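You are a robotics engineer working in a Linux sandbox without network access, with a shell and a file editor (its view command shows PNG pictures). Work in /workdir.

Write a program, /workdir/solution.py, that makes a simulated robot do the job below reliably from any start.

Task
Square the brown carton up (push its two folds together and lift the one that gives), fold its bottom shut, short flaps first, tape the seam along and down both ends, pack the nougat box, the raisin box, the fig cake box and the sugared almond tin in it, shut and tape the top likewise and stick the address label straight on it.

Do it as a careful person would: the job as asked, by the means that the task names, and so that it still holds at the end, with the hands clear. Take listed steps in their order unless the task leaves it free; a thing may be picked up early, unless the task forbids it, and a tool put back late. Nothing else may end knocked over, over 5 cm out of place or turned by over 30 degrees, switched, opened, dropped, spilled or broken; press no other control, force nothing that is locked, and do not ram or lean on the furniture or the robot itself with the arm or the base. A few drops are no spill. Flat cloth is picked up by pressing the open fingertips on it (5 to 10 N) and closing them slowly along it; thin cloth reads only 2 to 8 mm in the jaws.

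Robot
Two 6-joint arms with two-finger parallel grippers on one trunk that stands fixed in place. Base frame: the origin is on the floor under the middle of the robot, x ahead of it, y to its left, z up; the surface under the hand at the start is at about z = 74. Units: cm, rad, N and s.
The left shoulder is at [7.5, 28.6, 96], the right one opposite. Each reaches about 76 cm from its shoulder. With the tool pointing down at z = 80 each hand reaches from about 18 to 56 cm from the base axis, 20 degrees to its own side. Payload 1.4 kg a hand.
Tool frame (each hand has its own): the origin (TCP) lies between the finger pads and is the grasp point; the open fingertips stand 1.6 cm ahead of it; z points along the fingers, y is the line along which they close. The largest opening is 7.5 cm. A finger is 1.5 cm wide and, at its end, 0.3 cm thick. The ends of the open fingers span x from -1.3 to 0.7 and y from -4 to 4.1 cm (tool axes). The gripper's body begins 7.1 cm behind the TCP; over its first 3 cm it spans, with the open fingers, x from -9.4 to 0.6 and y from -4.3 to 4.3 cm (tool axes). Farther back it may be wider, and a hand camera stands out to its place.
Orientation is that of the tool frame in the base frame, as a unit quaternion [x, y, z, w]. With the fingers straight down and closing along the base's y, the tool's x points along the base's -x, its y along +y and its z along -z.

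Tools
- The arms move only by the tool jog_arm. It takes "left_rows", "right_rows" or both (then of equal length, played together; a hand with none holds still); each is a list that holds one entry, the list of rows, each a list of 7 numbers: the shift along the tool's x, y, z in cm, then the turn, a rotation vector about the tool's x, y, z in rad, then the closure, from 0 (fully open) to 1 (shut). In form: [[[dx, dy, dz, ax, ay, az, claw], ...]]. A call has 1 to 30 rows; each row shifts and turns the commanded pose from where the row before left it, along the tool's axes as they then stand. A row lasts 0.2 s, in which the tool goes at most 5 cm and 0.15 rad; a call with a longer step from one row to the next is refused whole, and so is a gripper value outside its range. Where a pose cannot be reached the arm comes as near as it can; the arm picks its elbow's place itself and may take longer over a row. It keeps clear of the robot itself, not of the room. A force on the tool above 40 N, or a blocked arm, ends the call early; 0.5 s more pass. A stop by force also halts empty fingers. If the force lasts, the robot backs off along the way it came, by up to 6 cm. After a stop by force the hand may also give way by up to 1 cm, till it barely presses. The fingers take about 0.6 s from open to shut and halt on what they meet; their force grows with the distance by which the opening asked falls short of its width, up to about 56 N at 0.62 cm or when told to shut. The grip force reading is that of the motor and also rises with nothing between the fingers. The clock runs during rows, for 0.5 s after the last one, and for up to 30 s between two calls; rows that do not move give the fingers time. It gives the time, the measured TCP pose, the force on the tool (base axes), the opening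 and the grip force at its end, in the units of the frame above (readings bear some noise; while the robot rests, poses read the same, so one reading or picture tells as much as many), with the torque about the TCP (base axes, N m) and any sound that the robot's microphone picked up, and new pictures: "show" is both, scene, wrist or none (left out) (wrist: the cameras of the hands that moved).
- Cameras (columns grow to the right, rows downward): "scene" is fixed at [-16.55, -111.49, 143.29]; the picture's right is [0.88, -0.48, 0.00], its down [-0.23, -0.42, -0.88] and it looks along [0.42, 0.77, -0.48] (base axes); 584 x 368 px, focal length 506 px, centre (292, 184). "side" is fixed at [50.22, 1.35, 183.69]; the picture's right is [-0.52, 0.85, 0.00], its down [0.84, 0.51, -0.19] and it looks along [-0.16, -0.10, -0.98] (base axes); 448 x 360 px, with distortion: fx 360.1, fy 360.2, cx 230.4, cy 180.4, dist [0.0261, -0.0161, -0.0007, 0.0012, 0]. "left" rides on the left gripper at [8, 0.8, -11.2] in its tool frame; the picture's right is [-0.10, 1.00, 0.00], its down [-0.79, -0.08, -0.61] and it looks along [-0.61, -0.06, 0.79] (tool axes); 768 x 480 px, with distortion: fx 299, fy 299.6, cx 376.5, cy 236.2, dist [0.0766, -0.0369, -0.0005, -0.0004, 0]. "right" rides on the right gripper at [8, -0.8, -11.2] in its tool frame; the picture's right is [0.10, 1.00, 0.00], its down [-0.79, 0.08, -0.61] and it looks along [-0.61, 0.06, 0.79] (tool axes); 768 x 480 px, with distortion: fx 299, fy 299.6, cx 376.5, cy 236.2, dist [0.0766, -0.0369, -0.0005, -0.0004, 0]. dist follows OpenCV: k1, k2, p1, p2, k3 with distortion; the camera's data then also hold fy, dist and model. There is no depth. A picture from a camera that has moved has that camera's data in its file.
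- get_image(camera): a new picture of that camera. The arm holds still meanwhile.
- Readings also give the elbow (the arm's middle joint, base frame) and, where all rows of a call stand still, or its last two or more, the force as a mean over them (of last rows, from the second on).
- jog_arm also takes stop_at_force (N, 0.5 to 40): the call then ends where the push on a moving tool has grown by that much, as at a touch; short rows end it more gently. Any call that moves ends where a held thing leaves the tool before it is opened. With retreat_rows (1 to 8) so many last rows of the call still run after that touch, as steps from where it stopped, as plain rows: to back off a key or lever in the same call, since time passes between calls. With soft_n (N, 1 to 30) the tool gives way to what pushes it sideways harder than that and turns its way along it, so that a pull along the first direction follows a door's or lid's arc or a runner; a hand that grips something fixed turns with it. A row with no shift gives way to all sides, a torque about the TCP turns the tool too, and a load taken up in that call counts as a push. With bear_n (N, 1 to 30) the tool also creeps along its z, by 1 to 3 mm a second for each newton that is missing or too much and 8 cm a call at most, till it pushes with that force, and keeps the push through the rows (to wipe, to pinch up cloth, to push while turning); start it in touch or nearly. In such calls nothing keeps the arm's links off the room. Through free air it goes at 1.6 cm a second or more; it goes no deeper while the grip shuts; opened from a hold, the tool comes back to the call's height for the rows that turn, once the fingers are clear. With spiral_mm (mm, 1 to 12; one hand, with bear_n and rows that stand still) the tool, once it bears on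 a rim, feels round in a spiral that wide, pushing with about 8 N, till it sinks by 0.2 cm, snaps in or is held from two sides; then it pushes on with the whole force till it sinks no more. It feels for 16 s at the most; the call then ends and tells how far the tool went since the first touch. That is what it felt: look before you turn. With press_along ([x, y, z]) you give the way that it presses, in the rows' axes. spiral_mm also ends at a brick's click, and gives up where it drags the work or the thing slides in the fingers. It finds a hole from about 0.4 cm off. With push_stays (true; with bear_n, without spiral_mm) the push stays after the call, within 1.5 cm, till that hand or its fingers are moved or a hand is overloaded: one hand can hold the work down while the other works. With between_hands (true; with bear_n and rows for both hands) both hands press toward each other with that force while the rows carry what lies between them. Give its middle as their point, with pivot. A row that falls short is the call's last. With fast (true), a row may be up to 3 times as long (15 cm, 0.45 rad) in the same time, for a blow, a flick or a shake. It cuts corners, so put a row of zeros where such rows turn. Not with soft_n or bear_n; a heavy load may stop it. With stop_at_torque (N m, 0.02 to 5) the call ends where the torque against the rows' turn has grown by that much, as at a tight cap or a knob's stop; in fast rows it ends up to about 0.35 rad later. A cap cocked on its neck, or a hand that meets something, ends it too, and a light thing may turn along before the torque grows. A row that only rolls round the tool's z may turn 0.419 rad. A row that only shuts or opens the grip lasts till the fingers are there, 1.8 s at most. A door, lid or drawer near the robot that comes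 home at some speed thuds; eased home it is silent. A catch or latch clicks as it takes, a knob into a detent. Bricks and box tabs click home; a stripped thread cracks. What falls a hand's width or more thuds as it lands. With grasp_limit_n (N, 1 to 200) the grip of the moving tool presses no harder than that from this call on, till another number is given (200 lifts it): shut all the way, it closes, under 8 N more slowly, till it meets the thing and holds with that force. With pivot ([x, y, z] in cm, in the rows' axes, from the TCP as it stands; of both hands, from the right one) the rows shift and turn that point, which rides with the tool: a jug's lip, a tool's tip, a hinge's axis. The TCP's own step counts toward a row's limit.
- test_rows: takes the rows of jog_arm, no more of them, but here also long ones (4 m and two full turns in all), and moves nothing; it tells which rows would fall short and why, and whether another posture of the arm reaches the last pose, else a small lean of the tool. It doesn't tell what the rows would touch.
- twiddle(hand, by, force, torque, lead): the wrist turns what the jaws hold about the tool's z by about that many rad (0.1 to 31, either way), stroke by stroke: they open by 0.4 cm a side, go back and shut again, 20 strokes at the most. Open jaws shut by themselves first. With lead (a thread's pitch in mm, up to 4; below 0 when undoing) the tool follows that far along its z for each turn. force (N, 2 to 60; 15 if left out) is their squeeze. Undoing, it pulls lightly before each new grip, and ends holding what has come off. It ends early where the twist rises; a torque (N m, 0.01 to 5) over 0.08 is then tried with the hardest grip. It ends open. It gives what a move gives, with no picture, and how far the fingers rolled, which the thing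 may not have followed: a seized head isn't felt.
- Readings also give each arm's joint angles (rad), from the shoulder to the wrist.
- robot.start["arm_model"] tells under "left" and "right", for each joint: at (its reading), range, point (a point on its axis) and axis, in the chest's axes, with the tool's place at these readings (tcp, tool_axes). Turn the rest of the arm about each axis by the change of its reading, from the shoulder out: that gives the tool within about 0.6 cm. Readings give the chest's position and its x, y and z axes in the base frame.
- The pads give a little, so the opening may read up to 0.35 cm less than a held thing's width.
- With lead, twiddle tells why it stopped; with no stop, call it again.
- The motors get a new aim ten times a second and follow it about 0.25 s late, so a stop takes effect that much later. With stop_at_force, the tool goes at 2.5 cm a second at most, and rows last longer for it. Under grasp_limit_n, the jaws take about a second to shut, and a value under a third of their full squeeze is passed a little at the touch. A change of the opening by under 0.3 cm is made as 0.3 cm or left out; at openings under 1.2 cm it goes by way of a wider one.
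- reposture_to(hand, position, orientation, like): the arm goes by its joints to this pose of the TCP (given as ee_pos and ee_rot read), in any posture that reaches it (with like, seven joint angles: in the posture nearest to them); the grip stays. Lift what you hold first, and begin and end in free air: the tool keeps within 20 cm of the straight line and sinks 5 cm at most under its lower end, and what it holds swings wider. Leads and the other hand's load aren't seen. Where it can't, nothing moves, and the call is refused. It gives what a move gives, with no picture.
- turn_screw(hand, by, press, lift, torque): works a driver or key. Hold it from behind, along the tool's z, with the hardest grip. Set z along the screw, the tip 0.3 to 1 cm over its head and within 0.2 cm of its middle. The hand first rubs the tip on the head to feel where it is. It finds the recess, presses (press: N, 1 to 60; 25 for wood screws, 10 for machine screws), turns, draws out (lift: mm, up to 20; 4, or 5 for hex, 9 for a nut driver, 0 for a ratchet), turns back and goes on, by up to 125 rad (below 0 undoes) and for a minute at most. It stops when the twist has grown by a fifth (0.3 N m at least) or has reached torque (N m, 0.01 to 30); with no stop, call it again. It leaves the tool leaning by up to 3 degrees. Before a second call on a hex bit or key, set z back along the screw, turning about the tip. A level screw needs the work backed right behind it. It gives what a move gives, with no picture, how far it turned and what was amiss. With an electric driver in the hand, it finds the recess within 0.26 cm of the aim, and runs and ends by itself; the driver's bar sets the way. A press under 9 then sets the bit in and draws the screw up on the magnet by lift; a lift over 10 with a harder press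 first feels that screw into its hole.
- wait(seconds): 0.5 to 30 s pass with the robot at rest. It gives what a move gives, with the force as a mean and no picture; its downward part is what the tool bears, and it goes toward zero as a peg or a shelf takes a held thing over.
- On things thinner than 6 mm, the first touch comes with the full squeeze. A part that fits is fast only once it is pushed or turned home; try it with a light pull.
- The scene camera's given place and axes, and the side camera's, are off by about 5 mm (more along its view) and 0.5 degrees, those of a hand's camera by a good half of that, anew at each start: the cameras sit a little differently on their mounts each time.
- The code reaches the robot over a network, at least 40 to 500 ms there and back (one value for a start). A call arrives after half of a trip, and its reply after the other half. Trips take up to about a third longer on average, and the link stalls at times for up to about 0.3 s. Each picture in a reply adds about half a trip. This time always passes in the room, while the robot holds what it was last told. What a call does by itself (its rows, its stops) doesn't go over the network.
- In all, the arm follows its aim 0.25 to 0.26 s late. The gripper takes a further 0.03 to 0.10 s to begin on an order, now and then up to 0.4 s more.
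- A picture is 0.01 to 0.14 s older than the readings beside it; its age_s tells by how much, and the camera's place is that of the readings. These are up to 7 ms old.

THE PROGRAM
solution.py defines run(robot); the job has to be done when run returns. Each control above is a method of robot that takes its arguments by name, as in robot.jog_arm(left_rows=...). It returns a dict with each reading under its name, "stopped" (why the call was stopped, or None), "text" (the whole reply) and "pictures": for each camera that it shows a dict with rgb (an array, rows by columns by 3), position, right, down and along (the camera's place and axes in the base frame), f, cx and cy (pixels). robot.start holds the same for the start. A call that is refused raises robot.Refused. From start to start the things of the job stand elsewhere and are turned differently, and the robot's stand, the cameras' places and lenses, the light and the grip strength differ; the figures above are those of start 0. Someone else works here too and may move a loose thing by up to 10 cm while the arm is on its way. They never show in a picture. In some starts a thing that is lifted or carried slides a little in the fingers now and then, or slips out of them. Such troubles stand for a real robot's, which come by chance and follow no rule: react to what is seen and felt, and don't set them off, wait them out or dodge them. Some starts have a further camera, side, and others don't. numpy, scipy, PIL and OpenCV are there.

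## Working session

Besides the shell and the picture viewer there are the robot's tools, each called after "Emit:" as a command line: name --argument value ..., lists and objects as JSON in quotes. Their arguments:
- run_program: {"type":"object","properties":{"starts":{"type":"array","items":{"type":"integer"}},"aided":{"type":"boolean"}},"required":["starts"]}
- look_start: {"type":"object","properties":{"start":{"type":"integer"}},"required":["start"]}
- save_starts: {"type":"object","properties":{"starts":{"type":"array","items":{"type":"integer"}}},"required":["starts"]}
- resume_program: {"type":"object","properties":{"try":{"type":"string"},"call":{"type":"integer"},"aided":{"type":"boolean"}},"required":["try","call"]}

Start 0 reads:
time: 0.0
left_ee_pos: [26.65, 7.36, 98.44]
left_ee_rot: [0.0, 1.0, 0.002, 0.007]
left_contact_force: [0.2, 0.5, 0.1]
left_torque: [0.0, 0.03, -0.01]
left_finger_gap: 7.49
left_gripper_force: 0.1
left_joint angles: [0.742, 0.244, 0.0, 1.531, 1.36, 1.583, 0.742]
left_elbow: [12.2, 24.29, 121.6]
right_ee_pos: [28.84, -16.81, 102.29]
right_ee_rot: [-0.001, 1.0, 0.006, 0.003]
right_contact_force: [0.1, 0.0, -0.7]
right_torque: [0.01, 0.01, -0.02]
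right_finger_gap: 7.49
right_gripper_force: 0.1
right_joint angles: [0.447, 0.122, 0.0, 1.525, 1.485, 1.562, 0.445]
right_elbow: [10.7, -27.79, 122.22]
chest position: [-0.02, -0.01, 96.0]
chest axes: [[1.0, -0.0002, 0.0], [0.0002, 1.0, 0.0], [0.0, 0.0, 1.0]]
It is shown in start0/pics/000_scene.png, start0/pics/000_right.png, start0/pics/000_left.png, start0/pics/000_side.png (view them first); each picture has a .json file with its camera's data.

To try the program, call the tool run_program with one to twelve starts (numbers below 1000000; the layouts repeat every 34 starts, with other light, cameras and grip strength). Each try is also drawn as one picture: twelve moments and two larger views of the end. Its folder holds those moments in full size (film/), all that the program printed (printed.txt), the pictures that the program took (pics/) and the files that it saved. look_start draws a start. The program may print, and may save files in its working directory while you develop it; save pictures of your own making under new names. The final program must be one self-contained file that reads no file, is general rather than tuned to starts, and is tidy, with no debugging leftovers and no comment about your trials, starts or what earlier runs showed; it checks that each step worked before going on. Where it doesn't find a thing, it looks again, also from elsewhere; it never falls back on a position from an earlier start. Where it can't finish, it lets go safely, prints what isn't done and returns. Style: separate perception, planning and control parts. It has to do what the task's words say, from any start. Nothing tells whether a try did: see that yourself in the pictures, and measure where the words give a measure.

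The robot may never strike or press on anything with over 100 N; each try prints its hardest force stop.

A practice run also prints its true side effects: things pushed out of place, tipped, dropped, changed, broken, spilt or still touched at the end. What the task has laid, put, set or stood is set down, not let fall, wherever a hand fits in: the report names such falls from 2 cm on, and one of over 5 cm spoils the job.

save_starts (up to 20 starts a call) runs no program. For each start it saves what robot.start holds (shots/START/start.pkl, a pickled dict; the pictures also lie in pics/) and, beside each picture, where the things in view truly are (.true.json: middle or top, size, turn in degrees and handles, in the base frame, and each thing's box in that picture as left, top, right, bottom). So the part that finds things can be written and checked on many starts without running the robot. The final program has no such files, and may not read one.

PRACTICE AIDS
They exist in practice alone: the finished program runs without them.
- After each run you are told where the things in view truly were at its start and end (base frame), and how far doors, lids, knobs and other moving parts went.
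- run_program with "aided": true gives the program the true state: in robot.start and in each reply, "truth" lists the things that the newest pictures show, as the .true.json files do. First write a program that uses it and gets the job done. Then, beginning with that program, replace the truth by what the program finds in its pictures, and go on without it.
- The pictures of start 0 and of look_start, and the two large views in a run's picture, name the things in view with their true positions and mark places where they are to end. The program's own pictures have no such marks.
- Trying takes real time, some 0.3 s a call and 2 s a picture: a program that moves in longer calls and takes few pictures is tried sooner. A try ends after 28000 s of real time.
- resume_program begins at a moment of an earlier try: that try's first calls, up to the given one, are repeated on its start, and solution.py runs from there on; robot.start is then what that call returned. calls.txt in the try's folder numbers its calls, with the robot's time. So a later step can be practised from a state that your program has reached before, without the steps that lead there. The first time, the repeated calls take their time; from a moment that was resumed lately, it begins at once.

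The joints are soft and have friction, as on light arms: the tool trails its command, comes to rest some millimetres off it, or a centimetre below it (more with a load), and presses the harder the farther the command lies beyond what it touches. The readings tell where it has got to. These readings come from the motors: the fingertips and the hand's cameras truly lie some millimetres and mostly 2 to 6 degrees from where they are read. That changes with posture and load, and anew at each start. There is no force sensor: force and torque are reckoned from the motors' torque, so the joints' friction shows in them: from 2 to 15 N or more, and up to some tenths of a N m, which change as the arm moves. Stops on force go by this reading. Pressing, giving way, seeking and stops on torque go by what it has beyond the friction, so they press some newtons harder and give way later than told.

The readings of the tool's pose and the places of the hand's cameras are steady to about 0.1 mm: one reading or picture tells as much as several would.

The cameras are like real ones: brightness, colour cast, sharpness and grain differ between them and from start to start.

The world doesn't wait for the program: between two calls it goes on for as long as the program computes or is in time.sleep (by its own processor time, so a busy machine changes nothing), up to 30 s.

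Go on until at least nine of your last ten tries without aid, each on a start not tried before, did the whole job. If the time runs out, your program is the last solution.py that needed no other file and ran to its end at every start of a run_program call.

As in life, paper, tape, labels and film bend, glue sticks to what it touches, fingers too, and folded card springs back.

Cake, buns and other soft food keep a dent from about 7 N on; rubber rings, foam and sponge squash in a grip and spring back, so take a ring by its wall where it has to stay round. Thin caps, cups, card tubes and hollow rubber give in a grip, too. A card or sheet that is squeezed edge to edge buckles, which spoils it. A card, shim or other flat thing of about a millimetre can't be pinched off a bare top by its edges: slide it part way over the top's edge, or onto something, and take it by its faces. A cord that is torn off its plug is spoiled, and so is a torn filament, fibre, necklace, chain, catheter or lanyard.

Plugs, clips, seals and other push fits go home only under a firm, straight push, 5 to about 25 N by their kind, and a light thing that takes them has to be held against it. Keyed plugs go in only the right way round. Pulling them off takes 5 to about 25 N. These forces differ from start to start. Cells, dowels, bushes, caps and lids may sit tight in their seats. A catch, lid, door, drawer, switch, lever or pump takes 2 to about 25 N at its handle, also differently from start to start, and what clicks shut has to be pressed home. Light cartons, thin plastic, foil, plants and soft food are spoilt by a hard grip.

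```bash
cd /workdir; ls -laR . | head -60; cat start0/pics/*.json; nproc; free -g; python3 -c "import numpy, scipy, cv2, PIL; print(numpy.__version__, scipy.__version__, cv2.__version__, PIL.__version__)"; python3 --version; pip list 2>/dev/null
```

```text
.:
total 16
drwxr-xr-x  4 agent agent 4096 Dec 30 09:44 .
drwxr-xr-x 22 root  root  4096 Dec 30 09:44 ..
drwxr-xr-x  2 agent agent 4096 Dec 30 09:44 pics
drwxr-xr-x  3 agent agent 4096 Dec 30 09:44 start0

./pics:
total 8
drwxr-xr-x 2 agent agent 4096 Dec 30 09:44 .
drwxr-xr-x 4 agent agent 4096 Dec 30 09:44 ..

./start0:
total 12
drwxr-xr-x 3 agent agent 4096 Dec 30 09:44 .
drwxr-xr-x 4 agent agent 4096 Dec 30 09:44 ..
drwxr-xr-x 2 agent agent 4096 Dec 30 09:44 pics

./start0/pics:
total 1520
drwxr-xr-x 2 agent agent   4096 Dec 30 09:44 .
drwxr-xr-x 3 agent agent   4096 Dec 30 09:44 ..
-rw-r--r-- 1 agent agent    276 Jan  1  1970 000_left.json
-rw-r--r-- 1 agent agent 443057 Jan  1  1970 000_left.png
-rw-r--r-- 1 agent agent    277 Jan  1  1970 000_right.json
-rw-r--r-- 1 agent agent 420352 Jan  1  1970 000_right.png
-rw-r--r-- 1 agent agent    198 Jan  1  1970 000_scene.json
-rw-r--r-- 1 agent agent 387393 Jan  1  1970 000_scene.png
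-rw-r--r-- 1 agent agent    274 Jan  1  1970 000_side.json
-rw-r--r-- 1 agent agent 271098 Jan  1  1970 000_side.png
{"position": [18.56, 8.06, 109.56], "right": [0.0977, 0.9952, 0.0067], "down": [0.7772, -0.0805, 0.6241], "along": [0.6216, -0.0558, -0.7813], "f": 299.0, "cx": 376.5, "cy": 236.2, "fy": 299.6, "dist": [0.0766, -0.0369, -0.0005, -0.0004, 0], "model": "radial", "age_s": 0.037}{"position": [20.68, -17.71, 113.45], "right": [-0.0983, 0.9951, 0.0116], "down": [0.7832, 0.0701, 0.6178], "along": [0.6139, 0.0699, -0.7862], "f": 299.0, "cx": 376.5, "cy": 236.2, "fy": 299.6, "dist": [0.0766, -0.0369, -0.0005, -0.0004, 0], "model": "radial", "age_s": 0.039}{"position": [-16.55, -111.49, 143.29], "right": [0.8775, -0.4796, 0.0], "down": [-0.2313, -0.4233, -0.876], "along": [0.4201, 0.7687, -0.4824], "f": 505.5, "cx": 292.0, "cy": 184.0, "age_s": 0.023}{"position": [50.22, 1.35, 183.69], "right": [-0.5212, 0.8534, 0.0], "down": [0.8377, 0.5116, -0.1909], "along": [-0.1629, -0.0995, -0.9816], "f": 360.1, "cx": 230.4, "cy": 180.4, "fy": 360.2, "dist": [0.0261, -0.0161, -0.0007, 0.0012, 0], "model": "radial", "age_s": 0.021}2
               total        used        free      shared  buff/cache   available
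Mem:               3           0           3           0           0           3
Swap:              0           0           0
2.3.5 1.16.1 4.12.0 12.3.0
Python 3.13.15
```

View /workdir/start0/pics/000_scene.png

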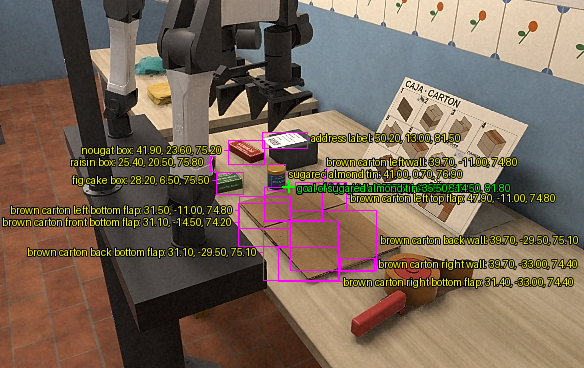

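View /workdir/start0/pics/000_right.png

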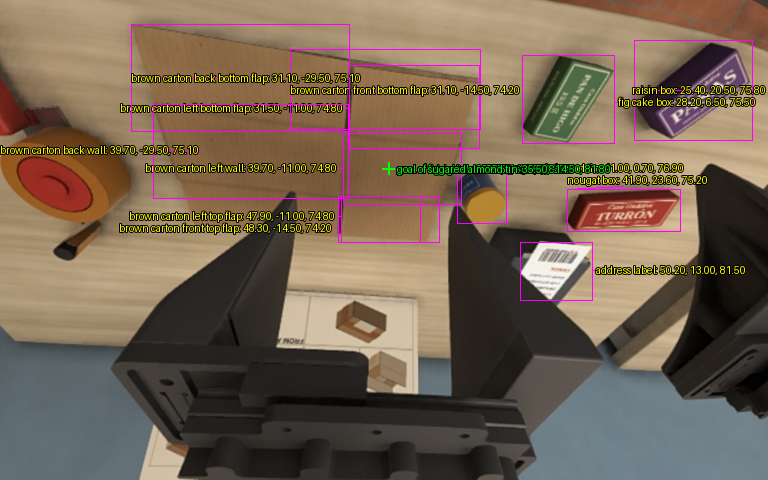

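View /workdir/start0/pics/000_left.png

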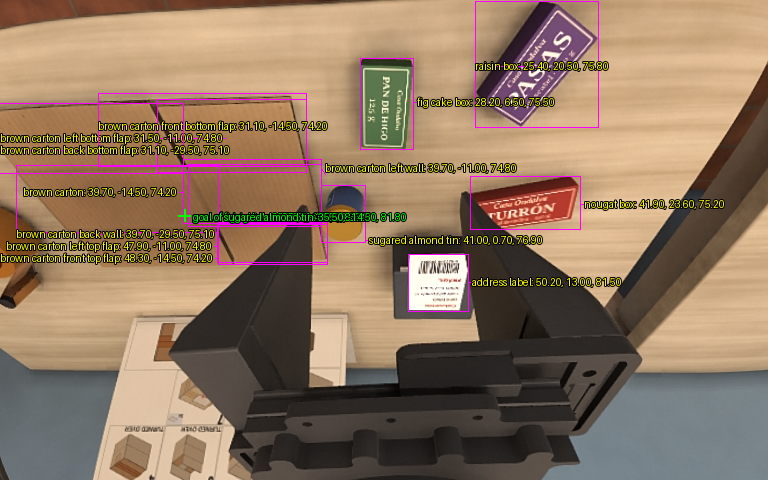

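View /workdir/start0/pics/000_side.png

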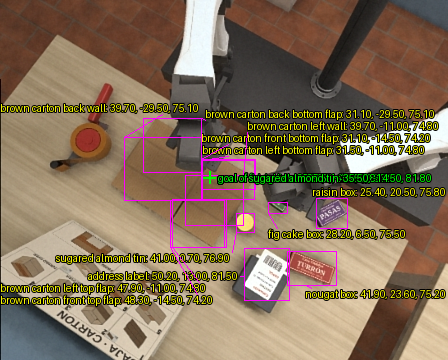

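Emit:
save_starts --starts '[0,1,2,3,4,5,6,7,8,9,10,11,12,13,14,15,16,17,18,19]'

```text
shots/0: start.pkl, pics/000_scene.true.json, pics/000_right.true.json, pics/000_left.true.json, pics/000_side.true.json
shots/1: start.pkl, pics/000_scene.true.json, pics/000_right.true.json, pics/000_left.true.json, pics/000_side.true.json
shots/2: start.pkl, pics/000_scene.true.json, pics/000_right.true.json, pics/000_left.true.json, pics/000_side.true.json
shots/3: start.pkl, pics/000_scene.true.json, pics/000_right.true.json, pics/000_left.true.json, pics/000_side.true.json
shots/4: start.pkl, pics/000_scene.true.json, pics/000_right.true.json, pics/000_left.true.json, pics/000_side.true.json
shots/5: start.pkl, pics/000_scene.true.json, pics/000_right.true.json, pics/000_left.true.json, pics/000_side.true.json
shots/6: start.pkl, pics/000_scene.true.json, pics/000_right.true.json, pics/000_left.true.json, pics/000_side.true.json
shots/7: start.pkl, pics/000_scene.true.json, pics/000_right.true.json, pics/000_left.true.json, pics/000_side.true.json
shots/8: start.pkl, pics/000_scene.true.json, pics/000_right.true.json, pics/000_left.true.json, pics/000_side.true.json
shots/9: start.pkl, pics/000_scene.true.json, pics/000_right.true.json, pics/000_left.true.json, pics/000_side.true.json
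shots/10: start.pkl, pics/000_scene.true.json, pics/000_right.true.json, pics/000_left.true.json, pics/000_side.true.json
shots/11: start.pkl, pics/000_scene.true.json, pics/000_right.true.json, pics/000_left.true.json, pics/000_side.true.json
shots/12: start.pkl, pics/000_scene.true.json, pics/000_right.true.json, pics/000_left.true.json, pics/000_side.true.json
shots/13: start.pkl, pics/000_scene.true.json, pics/000_right.true.json, pics/000_left.true.json, pics/000_side.true.json
shots/14: start.pkl, pics/000_scene.true.json, pics/000_right.true.json, pics/000_left.true.json, pics/000_side.true.json
shots/15: start.pkl, pics/000_scene.true.json, pics/000_right.true.json, pics/000_left.true.json, pics/000_side.true.json
shots/16: start.pkl, pics/000_scene.true.json, pics/000_right.true.json, pics/000_left.true.json, pics/000_side.true.json
shots/17: start.pkl, pics/000_scene.true.json, pics/000_right.true.json, pics/000_left.true.json, pics/000_side.true.json
shots/18: start.pkl, pics/000_scene.true.json, pics/000_right.true.json, pics/000_left.true.json, pics/000_side.true.json
shots/19: start.pkl, pics/000_scene.true.json, pics/000_right.true.json, pics/000_left.true.json, pics/000_side.true.json
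```

Emit:
save_starts --starts '[20,21,22,23,24,25,26,27,28,29,30,31,32,33]'

```text
shots/20: start.pkl, pics/000_scene.true.json, pics/000_right.true.json, pics/000_left.true.json, pics/000_side.true.json
shots/21: start.pkl, pics/000_scene.true.json, pics/000_right.true.json, pics/000_left.true.json, pics/000_side.true.json
shots/22: start.pkl, pics/000_scene.true.json, pics/000_right.true.json, pics/000_left.true.json, pics/000_side.true.json
shots/23: start.pkl, pics/000_scene.true.json, pics/000_right.true.json, pics/000_left.true.json, pics/000_side.true.json
shots/24: start.pkl, pics/000_scene.true.json, pics/000_right.true.json, pics/000_left.true.json, pics/000_side.true.json
shots/25: start.pkl, pics/000_scene.true.json, pics/000_right.true.json, pics/000_left.true.json, pics/000_side.true.json
shots/26: start.pkl, pics/000_scene.true.json, pics/000_right.true.json, pics/000_left.true.json, pics/000_side.true.json
shots/27: start.pkl, pics/000_scene.true.json, pics/000_right.true.json, pics/000_left.true.json, pics/000_side.true.json
shots/28: start.pkl, pics/000_scene.true.json, pics/000_right.true.json, pics/000_left.true.json, pics/000_side.true.json
shots/29: start.pkl, pics/000_scene.true.json, pics/000_right.true.json, pics/000_left.true.json, pics/000_side.true.json
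shots/30: start.pkl, pics/000_scene.true.json, pics/000_right.true.json, pics/000_left.true.json, pics/000_side.true.json
shots/31: start.pkl, pics/000_scene.true.json, pics/000_right.true.json, pics/000_left.true.json, pics/000_side.true.json
shots/32: start.pkl, pics/000_scene.true.json, pics/000_right.true.json, pics/000_left.true.json, pics/000_side.true.json
shots/33: start.pkl, pics/000_scene.true.json, pics/000_right.true.json, pics/000_left.true.json, pics/000_side.true.json
```

```bash
cd /workdir; ls -R shots/0; cat shots/0/pics/000_scene.true.json; echo; python3 -c "
import pickle
s=pickle.load(open('shots/0/start.pkl','rb'))
for k,v in s.items():
    if k=='pictures':
        for c,p in v.items(): print(c,{a:(b.shape if a=='rgb' else b) for a,b in p.items()})
    else: print(k,':',v)
"
```

```text
shots/0:
pics
start.pkl

shots/0/pics:
000_left.json
000_left.png
000_left.true.json
000_right.json
000_right.png
000_right.true.json
000_scene.json
000_scene.png
000_scene.true.json
000_side.json
000_side.png
000_side.true.json
{"time_s": 0.0, "things": [{"name": "brown carton", "centre": [39.7, -14.5, 74.2], "size": [22.0, 9.6, 0.4], "yaw": -90.0, "tilt": 0, "foot_top_z": [74.0, 74.3]}, {"name": "nougat box", "centre": [41.9, 23.6, 75.2], "size": [13.0, 5.2, 2.4], "yaw": 100.0, "tilt": 0, "foot_top_z": [74.0, 76.4], "box": [228, 140, 264, 164]}, {"name": "brown carton inside", "top": [35.5, -14.5, 81.8], "size": [20.8, 13.8], "yaw": -90.0}, {"name": "raisin box", "centre": [25.4, 20.5, 75.8], "size": [8.5, 5.0, 3.6], "yaw": 149.0, "tilt": 0, "foot_top_z": [74.0, 77.6], "box": [210, 156, 215, 171]}, {"name": "fig cake box", "centre": [28.2, 6.5, 75.5], "size": [8.0, 5.0, 3.0], "yaw": -4.0, "tilt": 0, "foot_top_z": [74.0, 77.0], "box": [216, 172, 243, 194]}, {"name":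 "sugared almond tin", "centre": [41.0, 0.7, 76.9], "size": [5.2, 5.2, 5.8], "yaw": 12.0, "tilt": 0, "foot_top_z": [74.0, 79.8], "box": [267, 164, 285, 190]}, {"name": "address label", "centre": [50.2, 13.0, 81.5], "size": [7.6, 11.4, 0.0], "yaw": -90.0, "tilt": 0, "foot_top_z": [81.4, 81.6], "box": [262, 132, 307, 148]}, {"name": "brown carton left bottom flap", "centre": [31.5, -11.0, 74.8], "handles": [[28.5, -13.4, 74.9]], "moves": "turns", "axis": [0.0, -1.0, 0.03], "pivot": [35.3, -11.0, 74.8], "now": 0.0, "shut_open": [90.0, 0.0], "box": [239, 196, 290, 228]}, {"name": "brown carton front bottom flap", "centre": [31.1, -14.5, 74.2], "handles": [[28.1, -10.9, 74.2]], "moves": "turns", "axis": [0.0, 1.0, 0.0], "pivot": [34.9, -14.5, 74.2], "now": 0.0, "shut_open": [90.0, 0.0], "box": [238, 203, 287, 246]}, {"name": "brown carton left wall", "centre": [39.7, -11.0, 74.8], "moves": "turns", "axis": [-1.0, 0.0, 0.0], "pivot": [39.7, -18.5, 74.9], "now": 2.0, "shut_open": [90.0, 0.0], "box": [264, 187, 322, 220]}, {"name": "brown carton back bottom flap", "centre": [31.1, -29.5, 75.1], "handles": [[28.1, -33.1, 75.1]], "moves": "turns", "axis": [0.0, -1.0, 0.0], "pivot": [34.9, -29.5, 75.1], "now": 0.0, "shut_open": [90.0, 0.0], "box": [263, 221, 338, 280]}, {"name": "brown carton back wall", "centre": [39.7, -29.5, 75.1], "moves": "turns", "axis": [-1.0, 0.0, 0.0], "pivot": [39.7, -40.5, 74.9], "now": 178.0, "shut_open": [90.0, 0.0], "box": [290, 210, 376, 270]}, {"name": "brown carton right bottom flap", "centre": [31.4, -33.0, 74.4], "handles": [[28.5, -30.6, 74.4]], "moves": "turns", "axis": [0.0, 1.0, -0.03], "pivot": [35.3, -33.0, 74.4], "now": -0.0, "shut_open": [90.0, 0.0], "box": [278, 247, 339, 281]}, {"name": "brown carton left top flap", "centre": [47.9, -11.0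, 74.8], "handles": [[50.9, -11.0, 74.8]], "moves": "turns", "axis": [0.0, 1.0, -0.03], "pivot": [44.1, -11.0, 74.8], "now": 0.0, "shut_open": [90.0, 0.0], "box": [295, 182, 346, 210]}, {"name": "brown carton right wall", "centre": [39.7, -33.0, 74.4], "moves": "turns", "axis": [-1.0, 0.0, 0.0], "pivot": [39.7, -25.5, 74.3], "now": 2.0, "shut_open": [90.0, 0.0], "box": [340, 258, 374, 271]}, {"name": "brown carton front top flap", "centre": [48.3, -14.5, 74.2], "handles": [[51.3, -14.5, 74.2]], "moves": "turns", "axis": [0.0, -1.0, 0.0], "pivot": [44.5, -14.5, 74.2], "now": 0.0, "shut_open": [90.0, 0.0]}]}
stopped : None
text : time: 0.0
left_ee_pos: [26.65, 7.36, 98.44]
left_ee_rot: [0.0, 1.0, 0.002, 0.007]
left_contact_force: [0.2, 0.5, 0.1]
left_torque: [0.0, 0.03, -0.01]
left_finger_gap: 7.49
left_gripper_force: 0.1
left_joint angles: [0.742, 0.244, 0.0, 1.531, 1.36, 1.583, 0.742]
left_elbow: [12.2, 24.29, 121.6]
right_ee_pos: [28.84, -16.81, 102.29]
right_ee_rot: [-0.001, 1.0, 0.006, 0.003]
right_contact_force: [0.1, 0.0, -0.7]
right_torque: [0.01, 0.01, -0.02]
right_finger_gap: 7.49
right_gripper_force: 0.1
right_joint angles: [0.447, 0.122, 0.0, 1.525, 1.485, 1.562, 0.445]
right_elbow: [10.7, -27.79, 122.22]
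chest position: [-0.02, -0.01, 96.0]
chest axes: [[1.0, -0.0002, 0.0], [0.0002, 1.0, 0.0], [0.0, 0.0, 1.0]]
time : 0.0
left_ee_pos : [26.65, 7.36, 98.44]
left_ee_rot : [0.0, 1.0, 0.002, 0.007]
left_contact_force : [0.2, 0.5, 0.1]
left_torque : [0.0, 0.03, -0.01]
left_finger_gap : 7.49
left_gripper_force : 0.1
left_joint angles : [0.742, 0.244, 0.0, 1.531, 1.36, 1.583, 0.742]
left_elbow : [12.2, 24.29, 121.6]
right_ee_pos : [28.84, -16.81, 102.29]
right_ee_rot : [-0.001, 1.0, 0.006, 0.003]
right_contact_force : [0.1, 0.0, -0.7]
right_torque : [0.01, 0.01, -0.02]
right_finger_gap : 7.49
right_gripper_force : 0.1
right_joint angles : [0.447, 0.122, 0.0, 1.525, 1.485, 1.562, 0.445]
right_elbow : [10.7, -27.79, 122.22]
chest position : [-0.02, -0.01, 96.0]
chest axes : [[1.0, -0.0002, 0.0], [0.0002, 1.0, 0.0], [0.0, 0.0, 1.0]]
scene {'position': array([ -16.55, -111.49,  143.29]), 'right': array([ 0.8775, -0.4796,  0.    ]), 'down': array([-0.2313, -0.4233, -0.876 ]), 'along': array([ 0.4201,  0.7687, -0.4824]), 'f': 505.5, 'cx': 292.0, 'cy': 184.0, 'age_s': 0.023, 'rgb': (368, 584, 3)}
right {'position': array([ 20.68, -17.71, 113.45]), 'right': array([-0.0983,  0.9951,  0.0116]), 'down': array([0.7832, 0.0701, 0.6178]), 'along': array([ 0.6139,  0.0699, -0.7862]), 'f': 299.0, 'cx': 376.5, 'cy': 236.2, 'fy': 299.6, 'dist': array([ 0.0766, -0.0369, -0.0005, -0.0004,  0.    ]), 'model': 'radial', 'age_s': 0.039, 'rgb': (480, 768, 3)}
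left {'position': array([ 18.56,   8.06, 109.56]), 'right': array([0.0977, 0.9952, 0.0067]), 'down': array([ 0.7772, -0.0805,  0.6241]), 'along': array([ 0.6216, -0.0558, -0.7813]), 'f': 299.0, 'cx': 376.5, 'cy': 236.2, 'fy': 299.6, 'dist': array([ 0.0766, -0.0369, -0.0005, -0.0004,  0.    ]), 'model': 'radial', 'age_s': 0.037, 'rgb': (480, 768, 3)}
side {'position': array([ 50.22,   1.35, 183.69]), 'right': array([-0.5212,  0.8534,  0.    ]), 'down': array([ 0.8377,  0.5116, -0.1909]), 'along': array([-0.1629, -0.0995, -0.9816]), 'f': 360.1, 'cx': 230.4, 'cy': 180.4, 'fy': 360.2, 'dist': array([ 0.0261, -0.0161, -0.0007,  0.0012,  0.    ]), 'model': 'radial', 'age_s': 0.021, 'rgb': (360, 448, 3)}
arm_model : {'left': {'at': [0.74142, 0.24347, 0.0, 1.53083, 1.35909, 1.58371, 0.74176], 'range': [[-2.58309, 3.01942], [-1.53589, 2.05949], [0.0, 0.0], [0.03491, 3.05433], [-1.53589, 1.53589], [0.03491, 3.10669], [-2.05949, 2.05949]], 'point': [[6.0, 30.0, -4.09], [7.47, 28.65, 0.0], [7.47, 28.65, 0.0], [12.17, 24.35, 25.62], [30.76, 7.33, 26.54], [33.72, 4.62, 19.17], [30.86, 7.3, 15.61]], 'axis': [[0.0, 0.0, -1.0], [0.6753, 0.7375, 0.0], [0.0, 0.0, 0.0], [0.6753, 0.7375, 0.0], [0.6753, 0.7375, 0.0], [0.7375, -0.6753, 0.008], [-0.0146, -0.0041, 0.9999]], 'slides': [False, False, False, False, False, False, False], 'tcp': [26.65, 7.35, 2.45], 'tool_axes': [[-0.9999, -0.0004, -0.0146], [-0.0005, 1.0, 0.0041], [0.0146, 0.0041, -0.9999]]}, 'right': {'at': [0.44715, 0.1213, 0.0, 1.52507, 1.48615, 1.56242, 0.44576], 'range': [[-2.58309, 3.01942], [-1.53589, 2.05949], [0.0, 0.0], [0.03491, 3.05433], [-1.53589, 1.53589], [0.03491, 3.10669], [-2.05949, 2.05949]], 'point': [[6.0, -30.0, -4.09], [7.8, -29.13, 0.0], [7.8, -29.13, 0.0], [10.68, -27.75, 26.21], [33.12, -16.99, 30.34], [36.74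, -15.26, 22.97], [33.2, -16.93, 19.41]], 'axis': [[0.0, 0.0, 1.0], [-0.4324, 0.9017, 0.0], [0.0, 0.0, 0.0], [-0.4324, 0.9017, 0.0], [-0.4324, 0.9017, 0.0], [-0.9017, -0.4324, -0.0091], [0.0046, 0.0114, -0.9999]], 'slides': [False, False, False, False, False, False, False], 'tcp': [28.86, -16.78, 6.29], 'tool_axes': [[-1.0, -0.0013, -0.0046], [-0.0014, 0.9999, 0.0114], [0.0046, 0.0114, -0.9999]]}}
```

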